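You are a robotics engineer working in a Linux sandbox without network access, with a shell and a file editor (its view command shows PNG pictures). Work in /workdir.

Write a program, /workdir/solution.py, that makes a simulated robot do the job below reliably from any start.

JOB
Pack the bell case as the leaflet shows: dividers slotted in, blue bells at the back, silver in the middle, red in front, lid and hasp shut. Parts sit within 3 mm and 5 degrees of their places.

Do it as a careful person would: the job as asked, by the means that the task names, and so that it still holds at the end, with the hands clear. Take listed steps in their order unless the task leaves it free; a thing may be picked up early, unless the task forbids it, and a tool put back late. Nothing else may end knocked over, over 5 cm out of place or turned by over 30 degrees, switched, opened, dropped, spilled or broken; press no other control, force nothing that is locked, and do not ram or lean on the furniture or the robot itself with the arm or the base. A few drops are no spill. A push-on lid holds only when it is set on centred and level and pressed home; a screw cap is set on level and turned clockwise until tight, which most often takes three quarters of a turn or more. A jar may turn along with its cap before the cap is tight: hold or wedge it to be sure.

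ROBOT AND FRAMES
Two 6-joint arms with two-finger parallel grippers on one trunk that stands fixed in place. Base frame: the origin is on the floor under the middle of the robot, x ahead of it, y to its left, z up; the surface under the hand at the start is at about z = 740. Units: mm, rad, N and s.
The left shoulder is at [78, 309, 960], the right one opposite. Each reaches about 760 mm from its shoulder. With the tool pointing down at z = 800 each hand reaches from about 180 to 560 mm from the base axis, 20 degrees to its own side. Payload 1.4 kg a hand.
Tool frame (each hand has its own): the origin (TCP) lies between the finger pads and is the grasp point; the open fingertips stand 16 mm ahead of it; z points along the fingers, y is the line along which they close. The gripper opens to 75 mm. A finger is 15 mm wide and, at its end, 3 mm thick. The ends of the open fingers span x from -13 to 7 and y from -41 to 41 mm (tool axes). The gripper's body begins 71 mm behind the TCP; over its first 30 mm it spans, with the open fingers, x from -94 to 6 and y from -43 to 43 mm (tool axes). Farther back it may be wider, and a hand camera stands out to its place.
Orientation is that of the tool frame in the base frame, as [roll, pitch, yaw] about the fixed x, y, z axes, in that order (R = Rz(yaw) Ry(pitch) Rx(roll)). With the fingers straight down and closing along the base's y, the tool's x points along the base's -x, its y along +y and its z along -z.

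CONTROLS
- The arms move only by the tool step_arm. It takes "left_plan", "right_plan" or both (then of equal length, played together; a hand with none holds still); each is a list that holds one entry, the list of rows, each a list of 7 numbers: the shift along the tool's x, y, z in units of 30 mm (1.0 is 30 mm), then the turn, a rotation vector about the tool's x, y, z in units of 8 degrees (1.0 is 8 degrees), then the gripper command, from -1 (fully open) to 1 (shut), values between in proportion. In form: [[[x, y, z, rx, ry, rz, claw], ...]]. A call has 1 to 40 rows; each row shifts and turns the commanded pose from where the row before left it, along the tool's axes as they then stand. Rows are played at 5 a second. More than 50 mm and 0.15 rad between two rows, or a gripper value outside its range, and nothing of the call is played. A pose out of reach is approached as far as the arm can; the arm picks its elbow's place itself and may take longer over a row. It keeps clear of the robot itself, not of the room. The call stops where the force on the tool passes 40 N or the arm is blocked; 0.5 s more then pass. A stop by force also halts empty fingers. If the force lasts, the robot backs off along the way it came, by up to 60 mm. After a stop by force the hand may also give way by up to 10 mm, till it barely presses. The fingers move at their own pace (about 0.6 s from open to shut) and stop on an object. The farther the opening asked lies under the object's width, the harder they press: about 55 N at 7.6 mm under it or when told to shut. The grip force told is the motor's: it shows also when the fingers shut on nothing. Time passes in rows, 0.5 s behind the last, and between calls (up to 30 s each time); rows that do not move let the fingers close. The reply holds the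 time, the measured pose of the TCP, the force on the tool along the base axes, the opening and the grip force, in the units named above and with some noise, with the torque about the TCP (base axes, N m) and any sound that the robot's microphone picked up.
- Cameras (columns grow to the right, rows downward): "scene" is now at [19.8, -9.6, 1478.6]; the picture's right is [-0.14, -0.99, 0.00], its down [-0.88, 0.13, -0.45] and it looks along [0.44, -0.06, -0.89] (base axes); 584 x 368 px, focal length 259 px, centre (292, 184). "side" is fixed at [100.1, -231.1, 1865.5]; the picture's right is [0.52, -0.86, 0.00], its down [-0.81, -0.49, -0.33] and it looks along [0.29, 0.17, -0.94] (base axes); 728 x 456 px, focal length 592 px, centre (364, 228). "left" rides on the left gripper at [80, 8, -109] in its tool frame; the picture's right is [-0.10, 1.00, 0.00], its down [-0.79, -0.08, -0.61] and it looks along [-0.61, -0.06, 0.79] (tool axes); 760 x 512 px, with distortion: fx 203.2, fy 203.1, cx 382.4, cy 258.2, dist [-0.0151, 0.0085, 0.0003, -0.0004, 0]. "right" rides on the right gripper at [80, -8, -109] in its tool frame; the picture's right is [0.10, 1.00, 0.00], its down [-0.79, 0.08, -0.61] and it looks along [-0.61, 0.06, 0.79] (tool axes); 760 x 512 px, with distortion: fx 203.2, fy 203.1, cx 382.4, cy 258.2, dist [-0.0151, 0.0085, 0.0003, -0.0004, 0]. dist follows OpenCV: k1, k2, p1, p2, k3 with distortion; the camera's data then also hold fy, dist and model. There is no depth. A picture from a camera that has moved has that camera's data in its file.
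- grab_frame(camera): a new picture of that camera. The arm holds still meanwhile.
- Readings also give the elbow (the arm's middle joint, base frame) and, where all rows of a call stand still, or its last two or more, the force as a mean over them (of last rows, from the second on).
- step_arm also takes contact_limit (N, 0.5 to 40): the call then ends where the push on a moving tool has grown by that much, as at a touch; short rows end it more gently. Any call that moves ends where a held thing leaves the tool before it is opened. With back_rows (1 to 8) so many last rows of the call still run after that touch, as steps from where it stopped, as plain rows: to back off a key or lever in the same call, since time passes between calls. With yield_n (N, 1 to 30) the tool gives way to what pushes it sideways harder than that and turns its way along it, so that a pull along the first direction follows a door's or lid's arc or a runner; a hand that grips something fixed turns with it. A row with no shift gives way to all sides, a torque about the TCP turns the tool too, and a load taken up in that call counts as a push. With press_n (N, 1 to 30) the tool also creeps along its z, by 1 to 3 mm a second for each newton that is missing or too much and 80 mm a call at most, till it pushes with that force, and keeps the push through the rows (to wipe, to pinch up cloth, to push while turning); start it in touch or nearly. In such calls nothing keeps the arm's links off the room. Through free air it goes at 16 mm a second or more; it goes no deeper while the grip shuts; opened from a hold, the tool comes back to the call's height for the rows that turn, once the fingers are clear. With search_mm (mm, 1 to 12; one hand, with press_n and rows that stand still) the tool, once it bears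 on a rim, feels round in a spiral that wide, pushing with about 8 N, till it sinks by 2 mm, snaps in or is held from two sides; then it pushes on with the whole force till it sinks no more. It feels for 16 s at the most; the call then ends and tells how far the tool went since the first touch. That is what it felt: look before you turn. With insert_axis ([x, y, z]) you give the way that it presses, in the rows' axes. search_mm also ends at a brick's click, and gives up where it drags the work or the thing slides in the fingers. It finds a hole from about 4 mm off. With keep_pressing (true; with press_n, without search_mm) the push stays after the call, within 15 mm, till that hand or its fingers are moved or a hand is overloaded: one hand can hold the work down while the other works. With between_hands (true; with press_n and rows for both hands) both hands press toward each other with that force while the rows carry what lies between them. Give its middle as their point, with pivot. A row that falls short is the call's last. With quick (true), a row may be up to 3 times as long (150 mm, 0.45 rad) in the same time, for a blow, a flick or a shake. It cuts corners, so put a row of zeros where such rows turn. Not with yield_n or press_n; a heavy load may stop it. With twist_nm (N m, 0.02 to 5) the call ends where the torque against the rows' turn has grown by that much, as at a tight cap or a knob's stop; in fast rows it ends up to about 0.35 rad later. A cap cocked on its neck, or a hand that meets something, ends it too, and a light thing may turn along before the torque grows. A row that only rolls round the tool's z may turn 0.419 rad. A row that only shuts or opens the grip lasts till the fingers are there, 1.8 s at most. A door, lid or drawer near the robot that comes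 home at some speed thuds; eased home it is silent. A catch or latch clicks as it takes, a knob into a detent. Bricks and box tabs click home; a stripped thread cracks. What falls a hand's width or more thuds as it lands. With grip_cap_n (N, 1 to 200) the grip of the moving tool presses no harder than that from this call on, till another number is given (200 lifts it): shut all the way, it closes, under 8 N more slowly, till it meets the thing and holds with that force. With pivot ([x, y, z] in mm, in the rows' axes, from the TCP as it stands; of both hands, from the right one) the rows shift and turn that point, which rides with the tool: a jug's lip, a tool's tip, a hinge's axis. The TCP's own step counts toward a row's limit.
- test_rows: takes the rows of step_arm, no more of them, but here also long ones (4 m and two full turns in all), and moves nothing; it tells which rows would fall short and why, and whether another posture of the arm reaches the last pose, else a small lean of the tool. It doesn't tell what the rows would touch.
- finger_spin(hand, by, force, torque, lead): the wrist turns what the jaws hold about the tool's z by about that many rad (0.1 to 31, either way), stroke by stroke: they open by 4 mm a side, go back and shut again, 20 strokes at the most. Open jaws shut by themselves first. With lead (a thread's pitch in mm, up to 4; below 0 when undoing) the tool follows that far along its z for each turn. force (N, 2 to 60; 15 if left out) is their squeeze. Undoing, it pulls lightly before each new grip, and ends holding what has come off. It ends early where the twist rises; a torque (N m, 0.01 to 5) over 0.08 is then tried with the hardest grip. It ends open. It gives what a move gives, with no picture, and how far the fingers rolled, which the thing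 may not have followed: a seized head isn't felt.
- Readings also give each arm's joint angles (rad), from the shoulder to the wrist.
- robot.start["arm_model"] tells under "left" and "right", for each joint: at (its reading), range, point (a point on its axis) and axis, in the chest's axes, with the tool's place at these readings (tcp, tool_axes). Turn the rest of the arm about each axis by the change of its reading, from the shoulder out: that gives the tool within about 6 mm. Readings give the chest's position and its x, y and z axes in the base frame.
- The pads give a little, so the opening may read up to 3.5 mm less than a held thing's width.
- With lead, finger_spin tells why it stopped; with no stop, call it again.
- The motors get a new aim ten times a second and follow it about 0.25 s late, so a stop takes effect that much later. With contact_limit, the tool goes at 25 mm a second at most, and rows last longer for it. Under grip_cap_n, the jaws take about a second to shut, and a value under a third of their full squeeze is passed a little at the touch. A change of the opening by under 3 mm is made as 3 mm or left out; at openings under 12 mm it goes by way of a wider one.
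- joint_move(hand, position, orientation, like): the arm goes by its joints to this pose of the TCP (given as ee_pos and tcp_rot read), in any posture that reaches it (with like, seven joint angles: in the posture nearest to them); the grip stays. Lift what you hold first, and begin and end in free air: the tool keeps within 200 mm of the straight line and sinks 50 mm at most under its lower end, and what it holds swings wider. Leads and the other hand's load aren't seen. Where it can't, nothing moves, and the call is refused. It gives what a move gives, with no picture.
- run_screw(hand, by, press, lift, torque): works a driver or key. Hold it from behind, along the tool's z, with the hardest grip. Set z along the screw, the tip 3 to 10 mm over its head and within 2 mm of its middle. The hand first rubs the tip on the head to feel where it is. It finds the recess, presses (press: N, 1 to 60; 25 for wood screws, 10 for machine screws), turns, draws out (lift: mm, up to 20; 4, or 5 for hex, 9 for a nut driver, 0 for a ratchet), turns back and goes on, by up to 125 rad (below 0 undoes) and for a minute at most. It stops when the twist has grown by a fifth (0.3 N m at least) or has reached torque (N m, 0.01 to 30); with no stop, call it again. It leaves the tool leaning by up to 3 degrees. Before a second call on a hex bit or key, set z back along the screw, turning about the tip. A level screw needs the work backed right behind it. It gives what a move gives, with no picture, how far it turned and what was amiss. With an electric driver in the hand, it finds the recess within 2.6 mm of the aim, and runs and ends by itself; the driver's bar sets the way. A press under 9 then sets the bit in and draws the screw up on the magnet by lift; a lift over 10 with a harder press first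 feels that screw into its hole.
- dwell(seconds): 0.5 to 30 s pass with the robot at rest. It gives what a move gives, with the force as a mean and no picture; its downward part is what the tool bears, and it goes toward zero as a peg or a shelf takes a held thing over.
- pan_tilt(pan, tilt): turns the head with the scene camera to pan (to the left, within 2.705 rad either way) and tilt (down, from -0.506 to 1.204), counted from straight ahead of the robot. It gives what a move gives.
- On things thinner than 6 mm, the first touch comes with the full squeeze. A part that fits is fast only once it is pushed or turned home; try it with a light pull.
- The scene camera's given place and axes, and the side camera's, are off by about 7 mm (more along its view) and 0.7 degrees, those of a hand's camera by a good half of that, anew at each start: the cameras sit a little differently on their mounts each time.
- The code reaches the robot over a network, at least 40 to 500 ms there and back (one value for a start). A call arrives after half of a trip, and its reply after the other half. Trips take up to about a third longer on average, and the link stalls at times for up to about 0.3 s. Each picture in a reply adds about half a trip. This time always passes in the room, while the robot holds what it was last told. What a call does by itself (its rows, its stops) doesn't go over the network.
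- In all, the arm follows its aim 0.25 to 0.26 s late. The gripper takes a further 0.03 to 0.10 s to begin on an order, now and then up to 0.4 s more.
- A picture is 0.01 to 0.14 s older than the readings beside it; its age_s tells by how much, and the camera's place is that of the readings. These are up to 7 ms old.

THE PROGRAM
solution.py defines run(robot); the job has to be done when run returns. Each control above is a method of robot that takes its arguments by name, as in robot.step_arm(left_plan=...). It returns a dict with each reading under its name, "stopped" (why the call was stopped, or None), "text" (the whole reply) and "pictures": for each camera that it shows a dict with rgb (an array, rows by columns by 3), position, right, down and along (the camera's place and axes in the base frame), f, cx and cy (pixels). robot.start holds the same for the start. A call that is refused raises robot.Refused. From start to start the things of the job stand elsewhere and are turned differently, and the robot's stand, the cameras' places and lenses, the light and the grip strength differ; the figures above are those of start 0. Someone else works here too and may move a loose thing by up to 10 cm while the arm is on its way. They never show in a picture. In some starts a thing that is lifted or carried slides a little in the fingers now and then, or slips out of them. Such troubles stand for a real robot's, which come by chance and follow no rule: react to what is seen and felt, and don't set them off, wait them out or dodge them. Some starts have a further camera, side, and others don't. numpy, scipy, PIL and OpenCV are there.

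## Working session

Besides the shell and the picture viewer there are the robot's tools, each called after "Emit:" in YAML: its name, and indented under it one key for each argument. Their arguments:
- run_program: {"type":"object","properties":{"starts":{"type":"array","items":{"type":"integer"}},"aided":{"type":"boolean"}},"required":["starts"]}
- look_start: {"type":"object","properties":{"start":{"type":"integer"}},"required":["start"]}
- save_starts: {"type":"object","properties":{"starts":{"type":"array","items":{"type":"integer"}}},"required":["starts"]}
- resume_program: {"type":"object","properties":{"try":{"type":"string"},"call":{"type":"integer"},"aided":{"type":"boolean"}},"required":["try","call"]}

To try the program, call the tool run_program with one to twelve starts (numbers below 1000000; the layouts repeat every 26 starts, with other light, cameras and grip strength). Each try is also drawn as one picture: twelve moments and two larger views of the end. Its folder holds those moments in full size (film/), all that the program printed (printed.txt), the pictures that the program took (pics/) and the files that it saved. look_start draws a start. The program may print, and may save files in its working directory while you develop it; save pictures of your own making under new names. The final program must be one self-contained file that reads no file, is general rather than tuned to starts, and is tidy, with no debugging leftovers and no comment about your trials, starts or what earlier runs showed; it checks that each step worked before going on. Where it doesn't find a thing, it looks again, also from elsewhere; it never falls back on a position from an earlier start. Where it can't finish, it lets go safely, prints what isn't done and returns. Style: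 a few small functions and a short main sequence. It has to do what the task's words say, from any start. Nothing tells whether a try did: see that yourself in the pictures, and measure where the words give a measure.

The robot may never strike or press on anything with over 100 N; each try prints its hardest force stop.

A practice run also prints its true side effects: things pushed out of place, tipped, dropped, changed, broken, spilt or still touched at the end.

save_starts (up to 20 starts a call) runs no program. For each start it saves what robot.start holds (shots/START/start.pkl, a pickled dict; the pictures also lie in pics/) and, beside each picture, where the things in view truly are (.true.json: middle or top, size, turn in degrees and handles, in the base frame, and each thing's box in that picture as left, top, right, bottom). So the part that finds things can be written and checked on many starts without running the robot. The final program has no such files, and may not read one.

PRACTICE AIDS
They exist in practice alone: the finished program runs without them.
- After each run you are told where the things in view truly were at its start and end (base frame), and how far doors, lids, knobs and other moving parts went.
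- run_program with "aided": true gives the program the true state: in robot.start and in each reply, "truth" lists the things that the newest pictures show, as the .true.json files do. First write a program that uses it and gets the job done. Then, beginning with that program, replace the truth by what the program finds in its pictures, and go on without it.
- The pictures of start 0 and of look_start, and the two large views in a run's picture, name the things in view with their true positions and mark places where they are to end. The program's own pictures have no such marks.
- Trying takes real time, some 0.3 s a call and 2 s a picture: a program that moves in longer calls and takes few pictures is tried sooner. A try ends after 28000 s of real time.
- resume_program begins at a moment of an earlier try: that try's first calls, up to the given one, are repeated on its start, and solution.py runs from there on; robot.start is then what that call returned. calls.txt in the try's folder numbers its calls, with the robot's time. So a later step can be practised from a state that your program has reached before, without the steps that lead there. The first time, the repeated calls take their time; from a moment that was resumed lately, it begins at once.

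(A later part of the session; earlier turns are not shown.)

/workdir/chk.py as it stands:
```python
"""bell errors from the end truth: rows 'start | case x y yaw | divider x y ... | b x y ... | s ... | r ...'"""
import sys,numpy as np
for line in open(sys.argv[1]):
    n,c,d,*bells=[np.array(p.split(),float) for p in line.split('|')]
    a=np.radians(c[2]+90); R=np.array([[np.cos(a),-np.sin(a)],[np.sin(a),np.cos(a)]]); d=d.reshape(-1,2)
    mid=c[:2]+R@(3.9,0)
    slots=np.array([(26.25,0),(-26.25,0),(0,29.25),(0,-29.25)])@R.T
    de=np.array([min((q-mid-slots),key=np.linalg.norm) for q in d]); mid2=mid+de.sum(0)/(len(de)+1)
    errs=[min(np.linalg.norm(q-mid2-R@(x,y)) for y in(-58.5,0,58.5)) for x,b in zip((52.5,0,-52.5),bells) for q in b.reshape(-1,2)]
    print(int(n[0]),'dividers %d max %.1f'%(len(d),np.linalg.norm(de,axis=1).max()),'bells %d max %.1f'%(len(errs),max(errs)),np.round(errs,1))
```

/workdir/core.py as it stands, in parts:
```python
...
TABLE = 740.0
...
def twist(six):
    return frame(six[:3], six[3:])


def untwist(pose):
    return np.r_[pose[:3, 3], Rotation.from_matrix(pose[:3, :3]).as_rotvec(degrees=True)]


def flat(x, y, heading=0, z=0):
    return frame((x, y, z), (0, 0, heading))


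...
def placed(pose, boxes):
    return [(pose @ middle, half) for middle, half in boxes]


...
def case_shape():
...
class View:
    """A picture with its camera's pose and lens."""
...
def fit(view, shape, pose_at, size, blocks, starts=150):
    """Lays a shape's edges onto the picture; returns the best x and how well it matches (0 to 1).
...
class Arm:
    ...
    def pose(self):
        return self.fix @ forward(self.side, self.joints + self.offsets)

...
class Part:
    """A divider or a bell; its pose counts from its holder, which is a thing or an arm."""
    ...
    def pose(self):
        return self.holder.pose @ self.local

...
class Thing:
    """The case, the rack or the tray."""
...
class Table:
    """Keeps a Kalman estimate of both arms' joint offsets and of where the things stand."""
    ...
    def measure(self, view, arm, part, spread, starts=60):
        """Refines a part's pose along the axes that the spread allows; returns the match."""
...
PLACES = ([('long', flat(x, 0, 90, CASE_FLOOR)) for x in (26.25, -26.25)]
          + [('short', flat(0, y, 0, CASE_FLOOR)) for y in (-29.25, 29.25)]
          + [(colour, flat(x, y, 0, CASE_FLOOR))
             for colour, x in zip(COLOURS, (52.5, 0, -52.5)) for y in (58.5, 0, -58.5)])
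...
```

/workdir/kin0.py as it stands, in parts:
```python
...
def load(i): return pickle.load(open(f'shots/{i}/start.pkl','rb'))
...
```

```bash
cd /workdir && cmp final_B.py solution.py && echo same
cat > /tmp/r055.txt <<'E'
119 | 427 119 -85 | 457 121 433 90 404 117 428 148 | 486 66 478 182 482 123 | 430 119 435 61 427 177 | 377 115 383 57 373 173
120 | 455 61 -67 | 435 52 471 35 483 73 447 89 | 531 29 508 84 484 137 | 459 62 437 115 482 8 | 388 94 435 -13 412 41
121 | 448 153 -90 | 478 154 452 124 426 153 452 182 | 505 95 503 154 504 213 | 451 213 451 94 453 153 | 400 153 400 95 399 212
122 | 476 93 -77.5 | 454 88 487 65 506 99 473 122 | 530 105 544 49 518 162 | 467 152 493 36 481 93 | 430 82 417 139 442 26
123 | 458 163 -94 | 488 161 460 134 436 166 464 192 | 510 102 513 161 518 218 | 465 222 459 104 462 164 | 411 168 407 109 414 226
124 | 408 -10 -110 | 387 -2 402 -39 437 -20 421 16 | 461 -30 441 -84 482 27 | 412 -11 392 -66 432 45 | 382 63 343 -48 363 6
125 | 349 119 -89 | 379 119 353 89 326 118 352 148 | 406 60 405 120 403 179 | 353 118 355 60 352 178 | 299 176 301 60 301 117
126 | 413 -24 -93 | 443 -25 415 -54 390 -23 417 5 | 467 -86 471 31 468 -26 | 418 -24 414 -83 418 35 | 361 -80 365 -22
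127 | 403 73 -79 | 432 79 412 45 381 69 | 468 27 447 141 | 420 17 395 132 | 343 121 367 7 356 64
128 | 396 193 -114 | 424 181 388 164 375 201 411 218 | 447 171 425 117 470 224 | 376 138 400 190 423 245 | 375 266 328 159 351 212
E
python3 chk.py /tmp/r055.txt; echo; cat t34.py; echo ----; cat t37.py; echo ----; cat t38.py; echo ----; cat t39.py; echo ---; sed -n 1,25p runs/055_start127/calls.txt | cut -c1-220; tail -5 runs/055_start127/calls.txt | cut -c1-220
```

```text
same
119 dividers 4 max 0.7 bells 9 max 2.1 [2.1 0.2 1.1 0.6 0.7 1.6 1.4 0.9 0.3]
120 dividers 4 max 1.1 bells 9 max 1.8 [0.9 1.4 0.5 0.3 1.5 0.5 1.7 1.8 1.6]
121 dividers 4 max 1.0 bells 9 max 1.7 [0.6 1.7 1.4 1.6 1.2 1.  0.6 0.6 0.6]
122 dividers 4 max 0.9 bells 9 max 1.4 [1.2 1.2 0.6 1.4 0.6 1.2 1.3 1.  1.1]
123 dividers 4 max 1.5 bells 9 max 2.0 [0.9 2.  0.5 1.2 1.4 0.9 1.8 1.6 0.9]
124 dividers 4 max 0.7 bells 9 max 1.6 [0.8 0.2 1.6 0.4 0.4 1.3 1.4 0.7 0.9]
125 dividers 4 max 0.9 bells 9 max 1.4 [1.  0.5 1.4 0.7 1.4 1.  0.2 0.8 1.1]
126 dividers 4 max 1.4 bells 8 max 1.7 [1.4 1.  1.3 1.6 0.8 1.7 0.1 1.2]
127 dividers 3 max 0.6 bells 7 max 2.3 [1.4 0.3 2.3 0.8 0.9 1.  1. ]
128 dividers 4 max 1.2 bells 9 max 1.5 [1.4 1.5 1.5 0.5 1.2 0.6 0.4 0.2 0.7]

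"""true against measured bell errors"""
import sys,re,glob,numpy as np,pickle
np.set_printoptions(precision=2,suppress=True,linewidth=200)
rows=[]
for f in sys.argv[1:]:
  for line in open(f):
    n,c,d,*bells=[np.array(p.split(),float) for p in line.split('|')]; n=int(n[0])
    d=d.reshape(-1,2); best=None
    B=np.concatenate(bells).reshape(-1,2)
    def at(yaw):
        a=np.radians(yaw+90); R=np.array([[np.cos(a),-np.sin(a)],[np.sin(a),np.cos(a)]]); mid=c[:2]+R@(3.9,0)
        slots=np.array([(26.25,0),(-26.25,0),(0,29.25),(0,-29.25)])@R.T
        de=np.array([min((q-mid-slots),key=np.linalg.norm) for q in d]); return R,mid+de.sum(0)/(len(de)+1)
    R,mid=at(c[2])
    true={}
    for k,(x,b) in enumerate(zip((52.5,0,-52.5),bells)):
        for q in b.reshape(-1,2):
            l=R.T@(q-mid); j=int(np.argmin(np.abs(l[1]-np.array([58.5,0,-58.5])))); true[3*k+j]=l-(x,(58.5,0,-58.5)[j])
    run=sorted(glob.glob('runs/05*_start%d/notes.txt'%n))[-1]
    i=0;tries=0;last=None
    for l in open(run):
        w=l.split()
        if w[1]=='look': last=w[2:4]
        if w[1]=='put' and w[2] in('blue','silver','red') and last[1]=='case':
            e=np.array(re.search(r'\[(.*?)\]',l).group(1).split(),float)[:2]; tilt=round(float(w[-1])/0.07+13)
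            if np.linalg.norm(e)<min(2.1+0.2*tries,2.7):
                if i in true: rows.append((n,i,last[0]=='left',tilt,*e,*true[i]))
                i+=1;tries=0
            else: tries+=1
    if i!=9: print(n,'count',i); rows=[r for r in rows if r[0]!=n]
A=np.array(rows,float); pickle.dump(A,open('v/err.pkl','wb'))
def show(tag,m):
    if m.sum(): print(tag,int(m.sum()),'true',A[m,6:].mean(0),A[m,6:].std(0),'meas',A[m,4:6].mean(0),A[m,4:6].std(0),'true-meas',(A[m,6:]-A[m,4:6]).mean(0),(A[m,6:]-A[m,4:6]).std(0))
for k in range(3): show('row%d'%k,A[:,1]//3==k)
for k in range(3): show('col%d'%k,A[:,1]%3==k)
for k in range(9): show('place%d'%k,A[:,1]==k)
for k in (0,1): show('left%d'%k,A[:,2]==k)
for k in (24,32,40): show('tilt%d'%k,A[:,3]==k)
show('all',A[:,0]>0)
----
import pickle,glob,numpy as np,core,sys
from core import *
np.set_printoptions(precision=2,suppress=True,linewidth=200)
A=pickle.load(open('v/err.pkl','rb')); D=[]
for f in sorted(glob.glob('insp_*.pkl')):
    n=int(f.split('start')[1][:-4]); last={}
    for r in pickle.load(open(f,'rb')):
        x,y=r['place'][:2,3]; last[3*round(1-x/52.5)+round(1-y/58.5)]=r
    for i,r in last.items():
        t=A[(A[:,0]==n)&(A[:,1]==i)]
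        if len(t):
            r['true']=t[0,6:]; r['id']=(n,i); r['view']=View(r['pic']); r['view'].pose=r['cam']
            d=unit(-apply(inv(r['case']@r['place']),r['cam'][:3,3])[:2]); r['R']=np.array([d,(-d[1],d[0])]); D.append(r)
def meas(r,keep=None,sp=1.5):
    def shape(eye):
        e=bell_outline(eye); return (e if keep is None else e[keep(e,eye)]),[]
    pose=r['case']@r['place']
    x,m=fit(r['view'],shape,lambda x:pose@flat(*(sp*x)),2,r['blocks'],60); return sp*x,m
def rep(tag,f):
    G=[f(r) for r in D]; E=np.array([r['R']@(r['true']-g[0]) for r,g in zip(D,G)]); T=np.array([r['tilt'] for r in D])
    print('%-14s'%tag,' | '.join('%d: %s %s'%(t,E[T==t].mean(0),E[T==t].std(0)) for t in(24,32,40)),'| rms',np.sqrt((E**2).mean(0)),'max',np.sort(norm(E,axis=1))[-3:],'match %.2f'%np.mean([g[1] for g in G]),flush=True)
    return E
if __name__=='__main__':
    ring=lambda e: e[:,3,0]>0
    E=rep('as is',lambda r:(r['got'],r['match']))
    rep('again',meas)
    rep('z>10',lambda r:meas(r,lambda e,_:e[:,0,2]>10))
    rep('z>20',lambda r:meas(r,lambda e,_:e[:,0,2]>20))
    rep('no rings',lambda r:meas(r,lambda e,_:~ring(e)))
    rep('z>31',lambda r:meas(r,lambda e,_:e[:,0,2]>31))
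    rep('z<40',lambda r:meas(r,lambda e,_:e[:,0,2]<40))
    rep('z<76',lambda r:meas(r,lambda e,_:e[:,0,2]<76))
    for r,e in zip(D,E):
        if norm(e)>1.6: print(r['id'],r['n'],r['tilt'],r['kind'],r['arm'],e,round(r['match'],2))
----
from t37 import *
from types import SimpleNamespace
def via(r):
    case=SimpleNamespace(pose=r['case'],bare=([],[])); p=Part(r['kind'],case,r['place'].copy())
    tb=SimpleNamespace(case=case,blocks=lambda *a:list(r['blocks']))
    m=Table.measure(tb,r['view'],None,p,(1.5,1.5,0,0,0,0)); return (p.local-r['place'])[:2,3],m
rep('core',via); print(np.sort([via(r)[1] for r in D])[:5])
----
"""measures all bells in saved pictures: t39.py rundir x y yaw pic..."""
import sys,json,numpy as np,core
from PIL import Image
from core import *
from types import SimpleNamespace
np.set_printoptions(precision=1,suppress=True,linewidth=220)
d=sys.argv[1]; x,y,yaw=map(float,sys.argv[2:5]); case0=flat(x,y,yaw+90,TABLE)@flat(3.9,0)
for name in sys.argv[5:]:
    pic=json.load(open(f'{d}/pics/{name}.json')); pic['rgb']=np.array(Image.open(f'{d}/pics/{name}.png').convert('RGB')); v=View(pic)
    tb=SimpleNamespace(); th=SimpleNamespace(bare=case_shape(),pose=case0); tb.case=th
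    parts=[Part(k,th,p.copy()) for k,p in PLACES]; 
    th.parts=lambda:parts; th.landmarks=lambda:parts[:4]
    shape=lambda eye:Thing.shape(th,eye)
    bells=lambda wo=None:[b for p in parts[4:] if p is not wo for b in placed(p.pose,p.solid[1])]
    cam=v.pose.copy(); sp=np.array([8,8,8,2.5,2.5,2.5])
    for k,n in ((1,1500),(0.3,200)):
        p0=th.pose; q,m=fit(v,shape,lambda q:cam@twist(q*sp*k)@inv(cam)@p0,6,[] if k==1 else bells(),n); th.pose=cam@twist(q*sp*k)@inv(cam)@p0
    tb.blocks=lambda arm,wo:[b for p in parts if p is not wo for b in placed(p.pose,p.solid[1])]+placed(th.pose,th.bare[1][:4])
    out=[]
    for p in parts[4:]:
        l=p.local.copy(); mm=Table.measure(tb,v,None,p,(1.5,1.5,0,0,0,0)); out.append('%s(%.2f)'%((p.local-l)[:2,3],mm))
    print(d[-3:],name,'case %.2f'%m,' '.join(out))
---
1 4.2 s step_arm
2 8.4 s step_arm
3 9.7 s pan_tilt
4 9.9 s grab_frame
5 16.3 s step_arm
6 16.5 s grab_frame
7 19.5 s step_arm
8 19.8 s grab_frame
9 24.1 s step_arm
10 24.4 s grab_frame
11 28.0 s step_arm
12 28.3 s grab_frame
13 34.3 s step_arm
14 34.5 s grab_frame
15 40.8 s step_arm
16 43.4 s step_arm
17 43.6 s grab_frame
18 46.4 s step_arm
19 46.7 s grab_frame
20 52.1 s step_arm
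21 52.4 s grab_frame
22 58.6 s step_arm
23 58.8 s grab_frame
24 61.5 s step_arm
25 61.7 s grab_frame
519 927.7 s step_arm
520 929.9 s step_arm
521 930.1 s grab_frame
522 932.0 s step_arm
523 937.5 s step_arm
```

```bash
cd /workdir && for s in 126 127; do echo $s; ls runs/055_start$s/pics/*.png | sed 's#.*/##;s#.png##' | tail -45 | tr '\n' ' '; echo; done; cat mont.py; echo ---; cat slips.py; echo ---; cat v1.py; for s in 119 120 121 122 123 124 125 126 127 128; do echo $s $(ls runs/055_start$s/pics/*.png | wc -l) $(ls runs/055_start$s/pics/*scene.png | wc -l) $(wc -c < runs/055_start$s/printed.txt); done
```

```text
126
347_right 349_right 351_right 358_right 360_right 362_right 369_right 371_right 382_right 385_right 387_right 389_right 395_right 398_right 400_right 408_right 410_right 413_right 415_right 418_right 421_right 423_right 429_right 431_right 433_right 437_right 445_right 447_right 449_right 451_right 454_right 456_right 458_right 466_right 471_right 473_right 478_right 484_right 486_right 488_right 490_right 493_right 497_left 511_left 514_left 
127
377_right 382_right 385_right 389_right 391_right 398_right 400_right 402_right 409_right 413_right 421_right 423_right 434_right 437_right 439_right 441_right 446_right 449_right 451_right 457_right 467_right 469_right 471_right 482_right 485_right 487_right 489_right 495_right 497_right 499_right 504_right 510_right 513_right 515_right 517_right 526_right 528_right 530_right 537_right 547_right 550_right 553_left 566_left 569_left 572_left 
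import sys
from PIL import Image
# usage: mont.py out cols scale crop(l,t,r,b|-) files...
out,cols,sc,crop=sys.argv[1],int(sys.argv[2]),float(sys.argv[3]),sys.argv[4]
ims=[Image.open(f).convert('RGB') for f in sys.argv[5:]]
if crop!='-': ims=[im.crop(tuple(map(int,crop.split(',')))) for im in ims]
ims=[im.resize((int(im.width*sc),int(im.height*sc)),Image.BICUBIC) for im in ims]
w,h=max(i.width for i in ims),max(i.height for i in ims)
M=Image.new('RGB',(w*cols,h*((len(ims)+cols-1)//cols)))
for j,im in enumerate(ims): M.paste(im,((j%cols)*w,(j//cols)*h))
M.save(out)
---
import sys,dev,glob,numpy as np
np.set_printoptions(precision=0,suppress=True,linewidth=200)
for d in sum([sorted(glob.glob(a)) for a in sys.argv[1:]],[]):
    try: L=dev.read(d)
    except Exception: continue
    for i,(n,k,r) in enumerate(L):
        if n=='step_arm' and r['stopped'] and 'left' in r['stopped'].replace('left hand','').replace('left tool','').replace('left arm',''):
            arm='left' if 'left_plan' in k else 'right'
            j=max(j for j in range(i) if L[j][0]=='step_arm' and arm+'_plan' in L[j][1] and L[j][1][arm+'_plan'][0][-1][6]<0.9)+1; g=L[j][2]
            p=max(j for j in range(i) if L[j][0]=='step_arm')
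            print(d,i,'grip call',j,arm,'grip at',np.array(g[arm+'_ee_pos']),'stop at',np.array(r[arm+'_ee_pos']),'dt %.1f'%(r['clock']-g['clock']),'rows',len(k[arm+'_plan'][0]),r['stopped'][:70], 'thud' in r['text'])
---
import dev,numpy as np,cv2,sys
L=dev.read(sys.argv[1]); ims=[]
for n in map(int,sys.argv[2].split(',')):
    p=next(iter(L[n][2]['pictures'].values())); im=np.asarray(p['rgb'])[40:340,180:580]
    im=cv2.resize(im,None,fx=1.6,fy=1.6,interpolation=cv2.INTER_CUBIC); cv2.putText(im,str(n),(5,20),0,0.7,(255,255,0),2); ims.append(im)
while len(ims)%2: ims.append(ims[0]*0)
cv2.imwrite('v/a.png',np.vstack([np.hstack(ims[i:i+2]) for i in range(0,len(ims),2)])[...,::-1])
119 120 2 0
120 126 2 0
121 125 2 0
122 137 2 0
123 134 2 0
124 134 2 0
125 130 2 0
126 123 2 0
127 130 2 0
128 113 2 0
```

```bash
cd /workdir && python3 t39.py runs/055_start126 413 -24 -93 473_right 490_right 493_right 497_left; python3 t39.py runs/055_start127 403 73 -79 504_right 537_right 547_right 550_right 553_left; python3 mont.py v/a.png 2 1.6 180,40,580,340 runs/055_start126/pics/493_right.png runs/055_start126/pics/497_left.png runs/055_start127/pics/550_right.png runs/055_start127/pics/553_left.png
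```

```text
126 473_right case 0.61 [-1.1  0.1](0.17) [-0.4  0.2](0.46) [ 0.3 -0.8](0.57) [-1.4  0.3](0.52) [0.2 0.2](0.30) [ 0.4 -0.7](0.56) [ 0.4 -1.1](0.62) [ 0.7 -0.5](0.52) [-1.5 -0.3](0.12)
126 490_right case 0.60 [ 0.2 -0.2](0.07) [-0.7  1.4](0.15) [-0.1 -1. ](0.49) [-1.3  0.9](0.19) [ 0.1 -0.6](0.19) [-0.1 -1. ](0.60) [ 0.1 -1.1](0.59) [ 0.3 -0.8](0.51) [4.5 3.3](0.50)
126 493_right case 0.74 [-0.7  0.1](0.51) [-0.2  0. ](0.54) [ 0.4 -0.6](0.58) [-1.5  0.1](0.53) [1.  0.1](0.49) [ 0.8 -0.7](0.55) [ 0.3 -1.1](0.51) [ 0.7 -0.3](0.62) [-0.3  0.4](0.63)
126 497_left case 0.67 [-0.3 -0.2](0.47) [-0.3  0.1](0.51) [ 0.3 -0.5](0.50) [-1.2  0.7](0.43) [0.3 0. ](0.52) [-0.2 -0.5](0.43) [ 0.5 -0.8](0.47) [ 0.7 -0.2](0.54) [-0.4  0.3](0.46)
127 504_right case 0.58 [-2.6  3.3](0.17) [-1.1 -0.1](0.63) [-0.4  1.4](0.29) [-0.8  0.6](0.29) [-0.3  0.1](0.58) [0.8 0.3](0.48) [-1.   0.1](0.49) [4.  3.2](0.50) [-1.8  1.5](0.07)
127 537_right case 0.51 [-0.3  0.3](0.06) [-1.2  1.7](0.11) [-1.1  0.5](0.41) [-0.7  0.5](0.19) [-0.1  0.1](0.11) [ 0.2 -0.5](0.52) [-1.3 -0.4](0.50) [-0.2 -0.1](0.46) [-1.6 -0.9](0.22)
127 547_right case 0.50 [-0.8  0.7](0.07) [-2.4  3.2](0.09) [-1.4  0.8](0.40) [-0.8  0.6](0.13) [0.4 0. ](0.16) [ 0.3 -0.4](0.56) [-1.3 -0.5](0.50) [-0.3 -0.2](0.49) [3.4 2.6](0.45)
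127 550_right case 0.66 [ 0.5 -0.3](0.51) [-0.4  0.1](0.54) [-0.7  0.4](0.39) [-0.7 -0.2](0.37) [-0.1  0.2](0.36) [1.5 0. ](0.48) [-1.1 -0.1](0.38) [0.3 0.2](0.49) [-0.2  0.1](0.51)
127 553_left case 0.55 [-0. -0.](0.38) [-0.5 -1. ](0.32) [-0.2  0.5](0.43) [-0.8  0.6](0.37) [-0.8 -0.3](0.35) [-0.4  0.5](0.31) [-1.2 -0.1](0.38) [0.2 0.6](0.35) [-1.   0.1](0.35)
```

View /workdir/v/a.png

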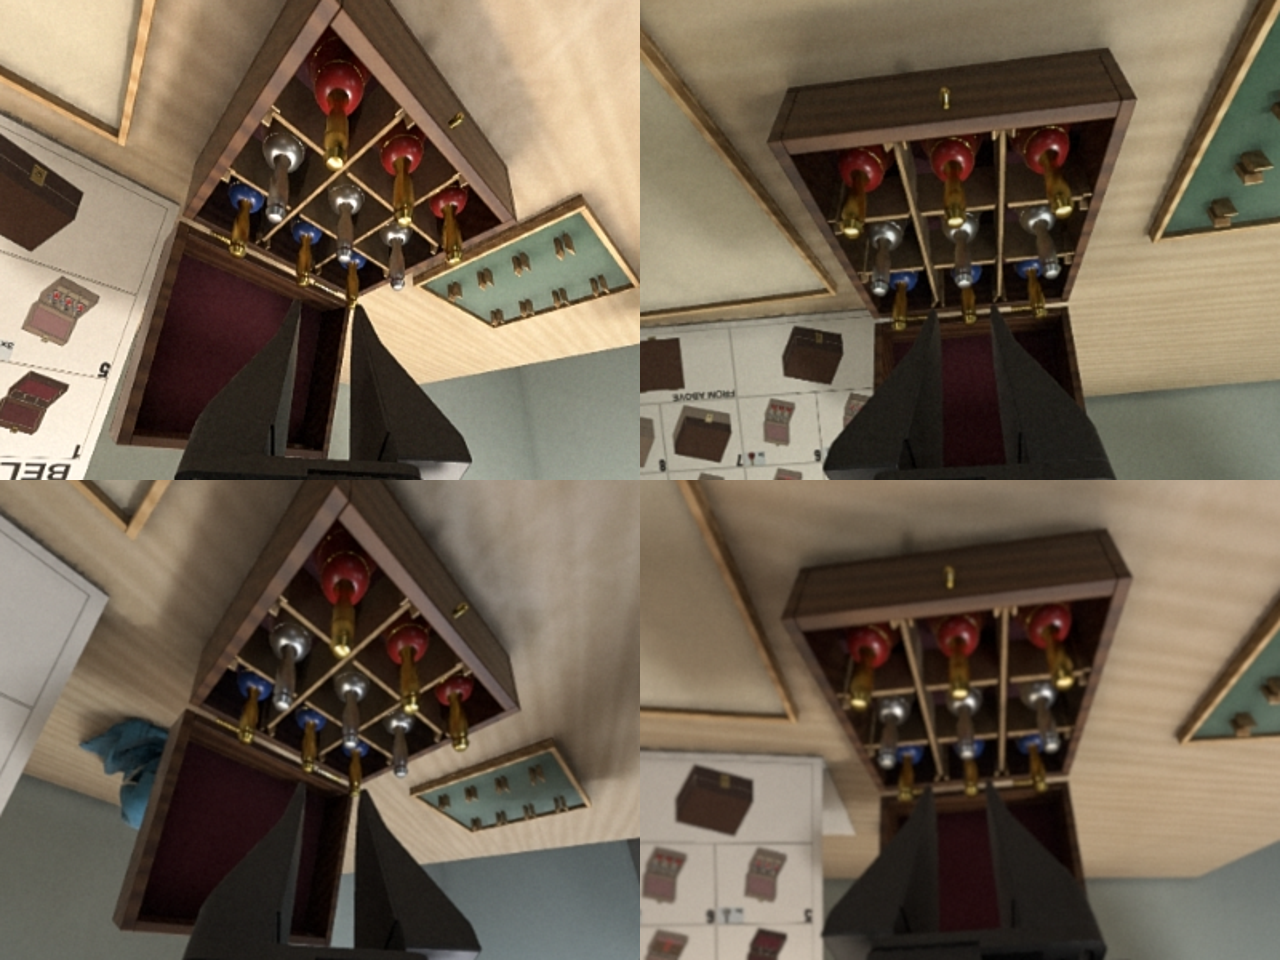

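```bash
cd /workdir && cat > t40.py <<'E'
import sys,json,numpy as np
from PIL import Image
from core import *
from types import SimpleNamespace
np.set_printoptions(precision=1,suppress=True,linewidth=220)
d=sys.argv[1]; x,y,yaw=map(float,sys.argv[2:5]); case0=flat(x,y,yaw+90,TABLE)@flat(3.9,0)
for name in sys.argv[5:]:
    pic=json.load(open(f'{d}/pics/{name}.json')); pic['rgb']=np.array(Image.open(f'{d}/pics/{name}.png').convert('RGB')); v=View(pic)
    tb=SimpleNamespace(); th=SimpleNamespace(bare=case_shape(),pose=case0); tb.case=th
    parts=[Part(k,th,p.copy()) for k,p in PLACES]
    th.parts=lambda:parts; th.landmarks=lambda:parts[:3]   # the divider in question is left out of the case fit
    shape=lambda eye:Thing.shape(th,eye)
    bells=[b for p in parts[4:] for b in placed(p.pose,p.solid[1])]
    cam=v.pose.copy(); sp=np.array([8,8,8,2.5,2.5,2.5])
    for k,n in ((1,1500),(0.3,200)):
        p0=th.pose; q,m=fit(v,shape,lambda q:cam@twist(q*sp*k)@inv(cam)@p0,6,[],n); th.pose=cam@twist(q*sp*k)@inv(cam)@p0
    tb.blocks=lambda arm,wo:[b for p in parts if p is not wo for b in placed(p.pose,p.solid[1])]+placed(th.pose,th.bare[1][:4])
    out=[]
    for p in parts[:4]:
        l=p.local.copy(); mm=Table.measure(tb,v,None,p,(0,0.7,2,0,1,0.5)); out.append('%s(%.2f)'%(untwist(inv(l)@p.local),mm))
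    print(name,'case %.2f'%m,' '.join(out))
E
python3 t40.py runs/055_start127 403 73 -79 550_right 553_left; cmp solution.py runs/055_start127/solution.py && cmp solution.py final_B.py && echo "solution.py is the tested file"; python3 lint.py 2>&1 | tail -5; grep -n -E "open\(|import |print\(" solution.py
```

```text
550_right case 0.60 [ 0.   0.  -0.2  0.  -0.  -0. ](0.66) [ 0.   0.1 -0.4  0.  -0.  -0. ](0.77) [ 0.  -0.1 -0.2  0.  -0.1  0. ](0.74) [-0.1  0.   0.1  0.   0.1 -0. ](0.56)
553_left case 0.49 [ 0.   0.1 -0.4  0.  -0.  -0. ](0.42) [ 0.   0.1 -0.7  0.  -0.  -0. ](0.55) [-0.1 -0.1  0.   0.   0.1 -0.1](0.69) [-0.1  0.2  0.1  0.   0.1 -0. ](0.76)
solution.py is the tested file
attrs only stored set()
7:from collections import Counter
8:from itertools import product
9:from types import SimpleNamespace
11:import cv2
12:import numpy as np
13:from numpy.linalg import inv, norm
14:from scipy.spatial.transform import Rotation
1413:            print('Trouble:', trouble)
1438:        print('Not done:', ', '.join(step[0] for step in steps))
```

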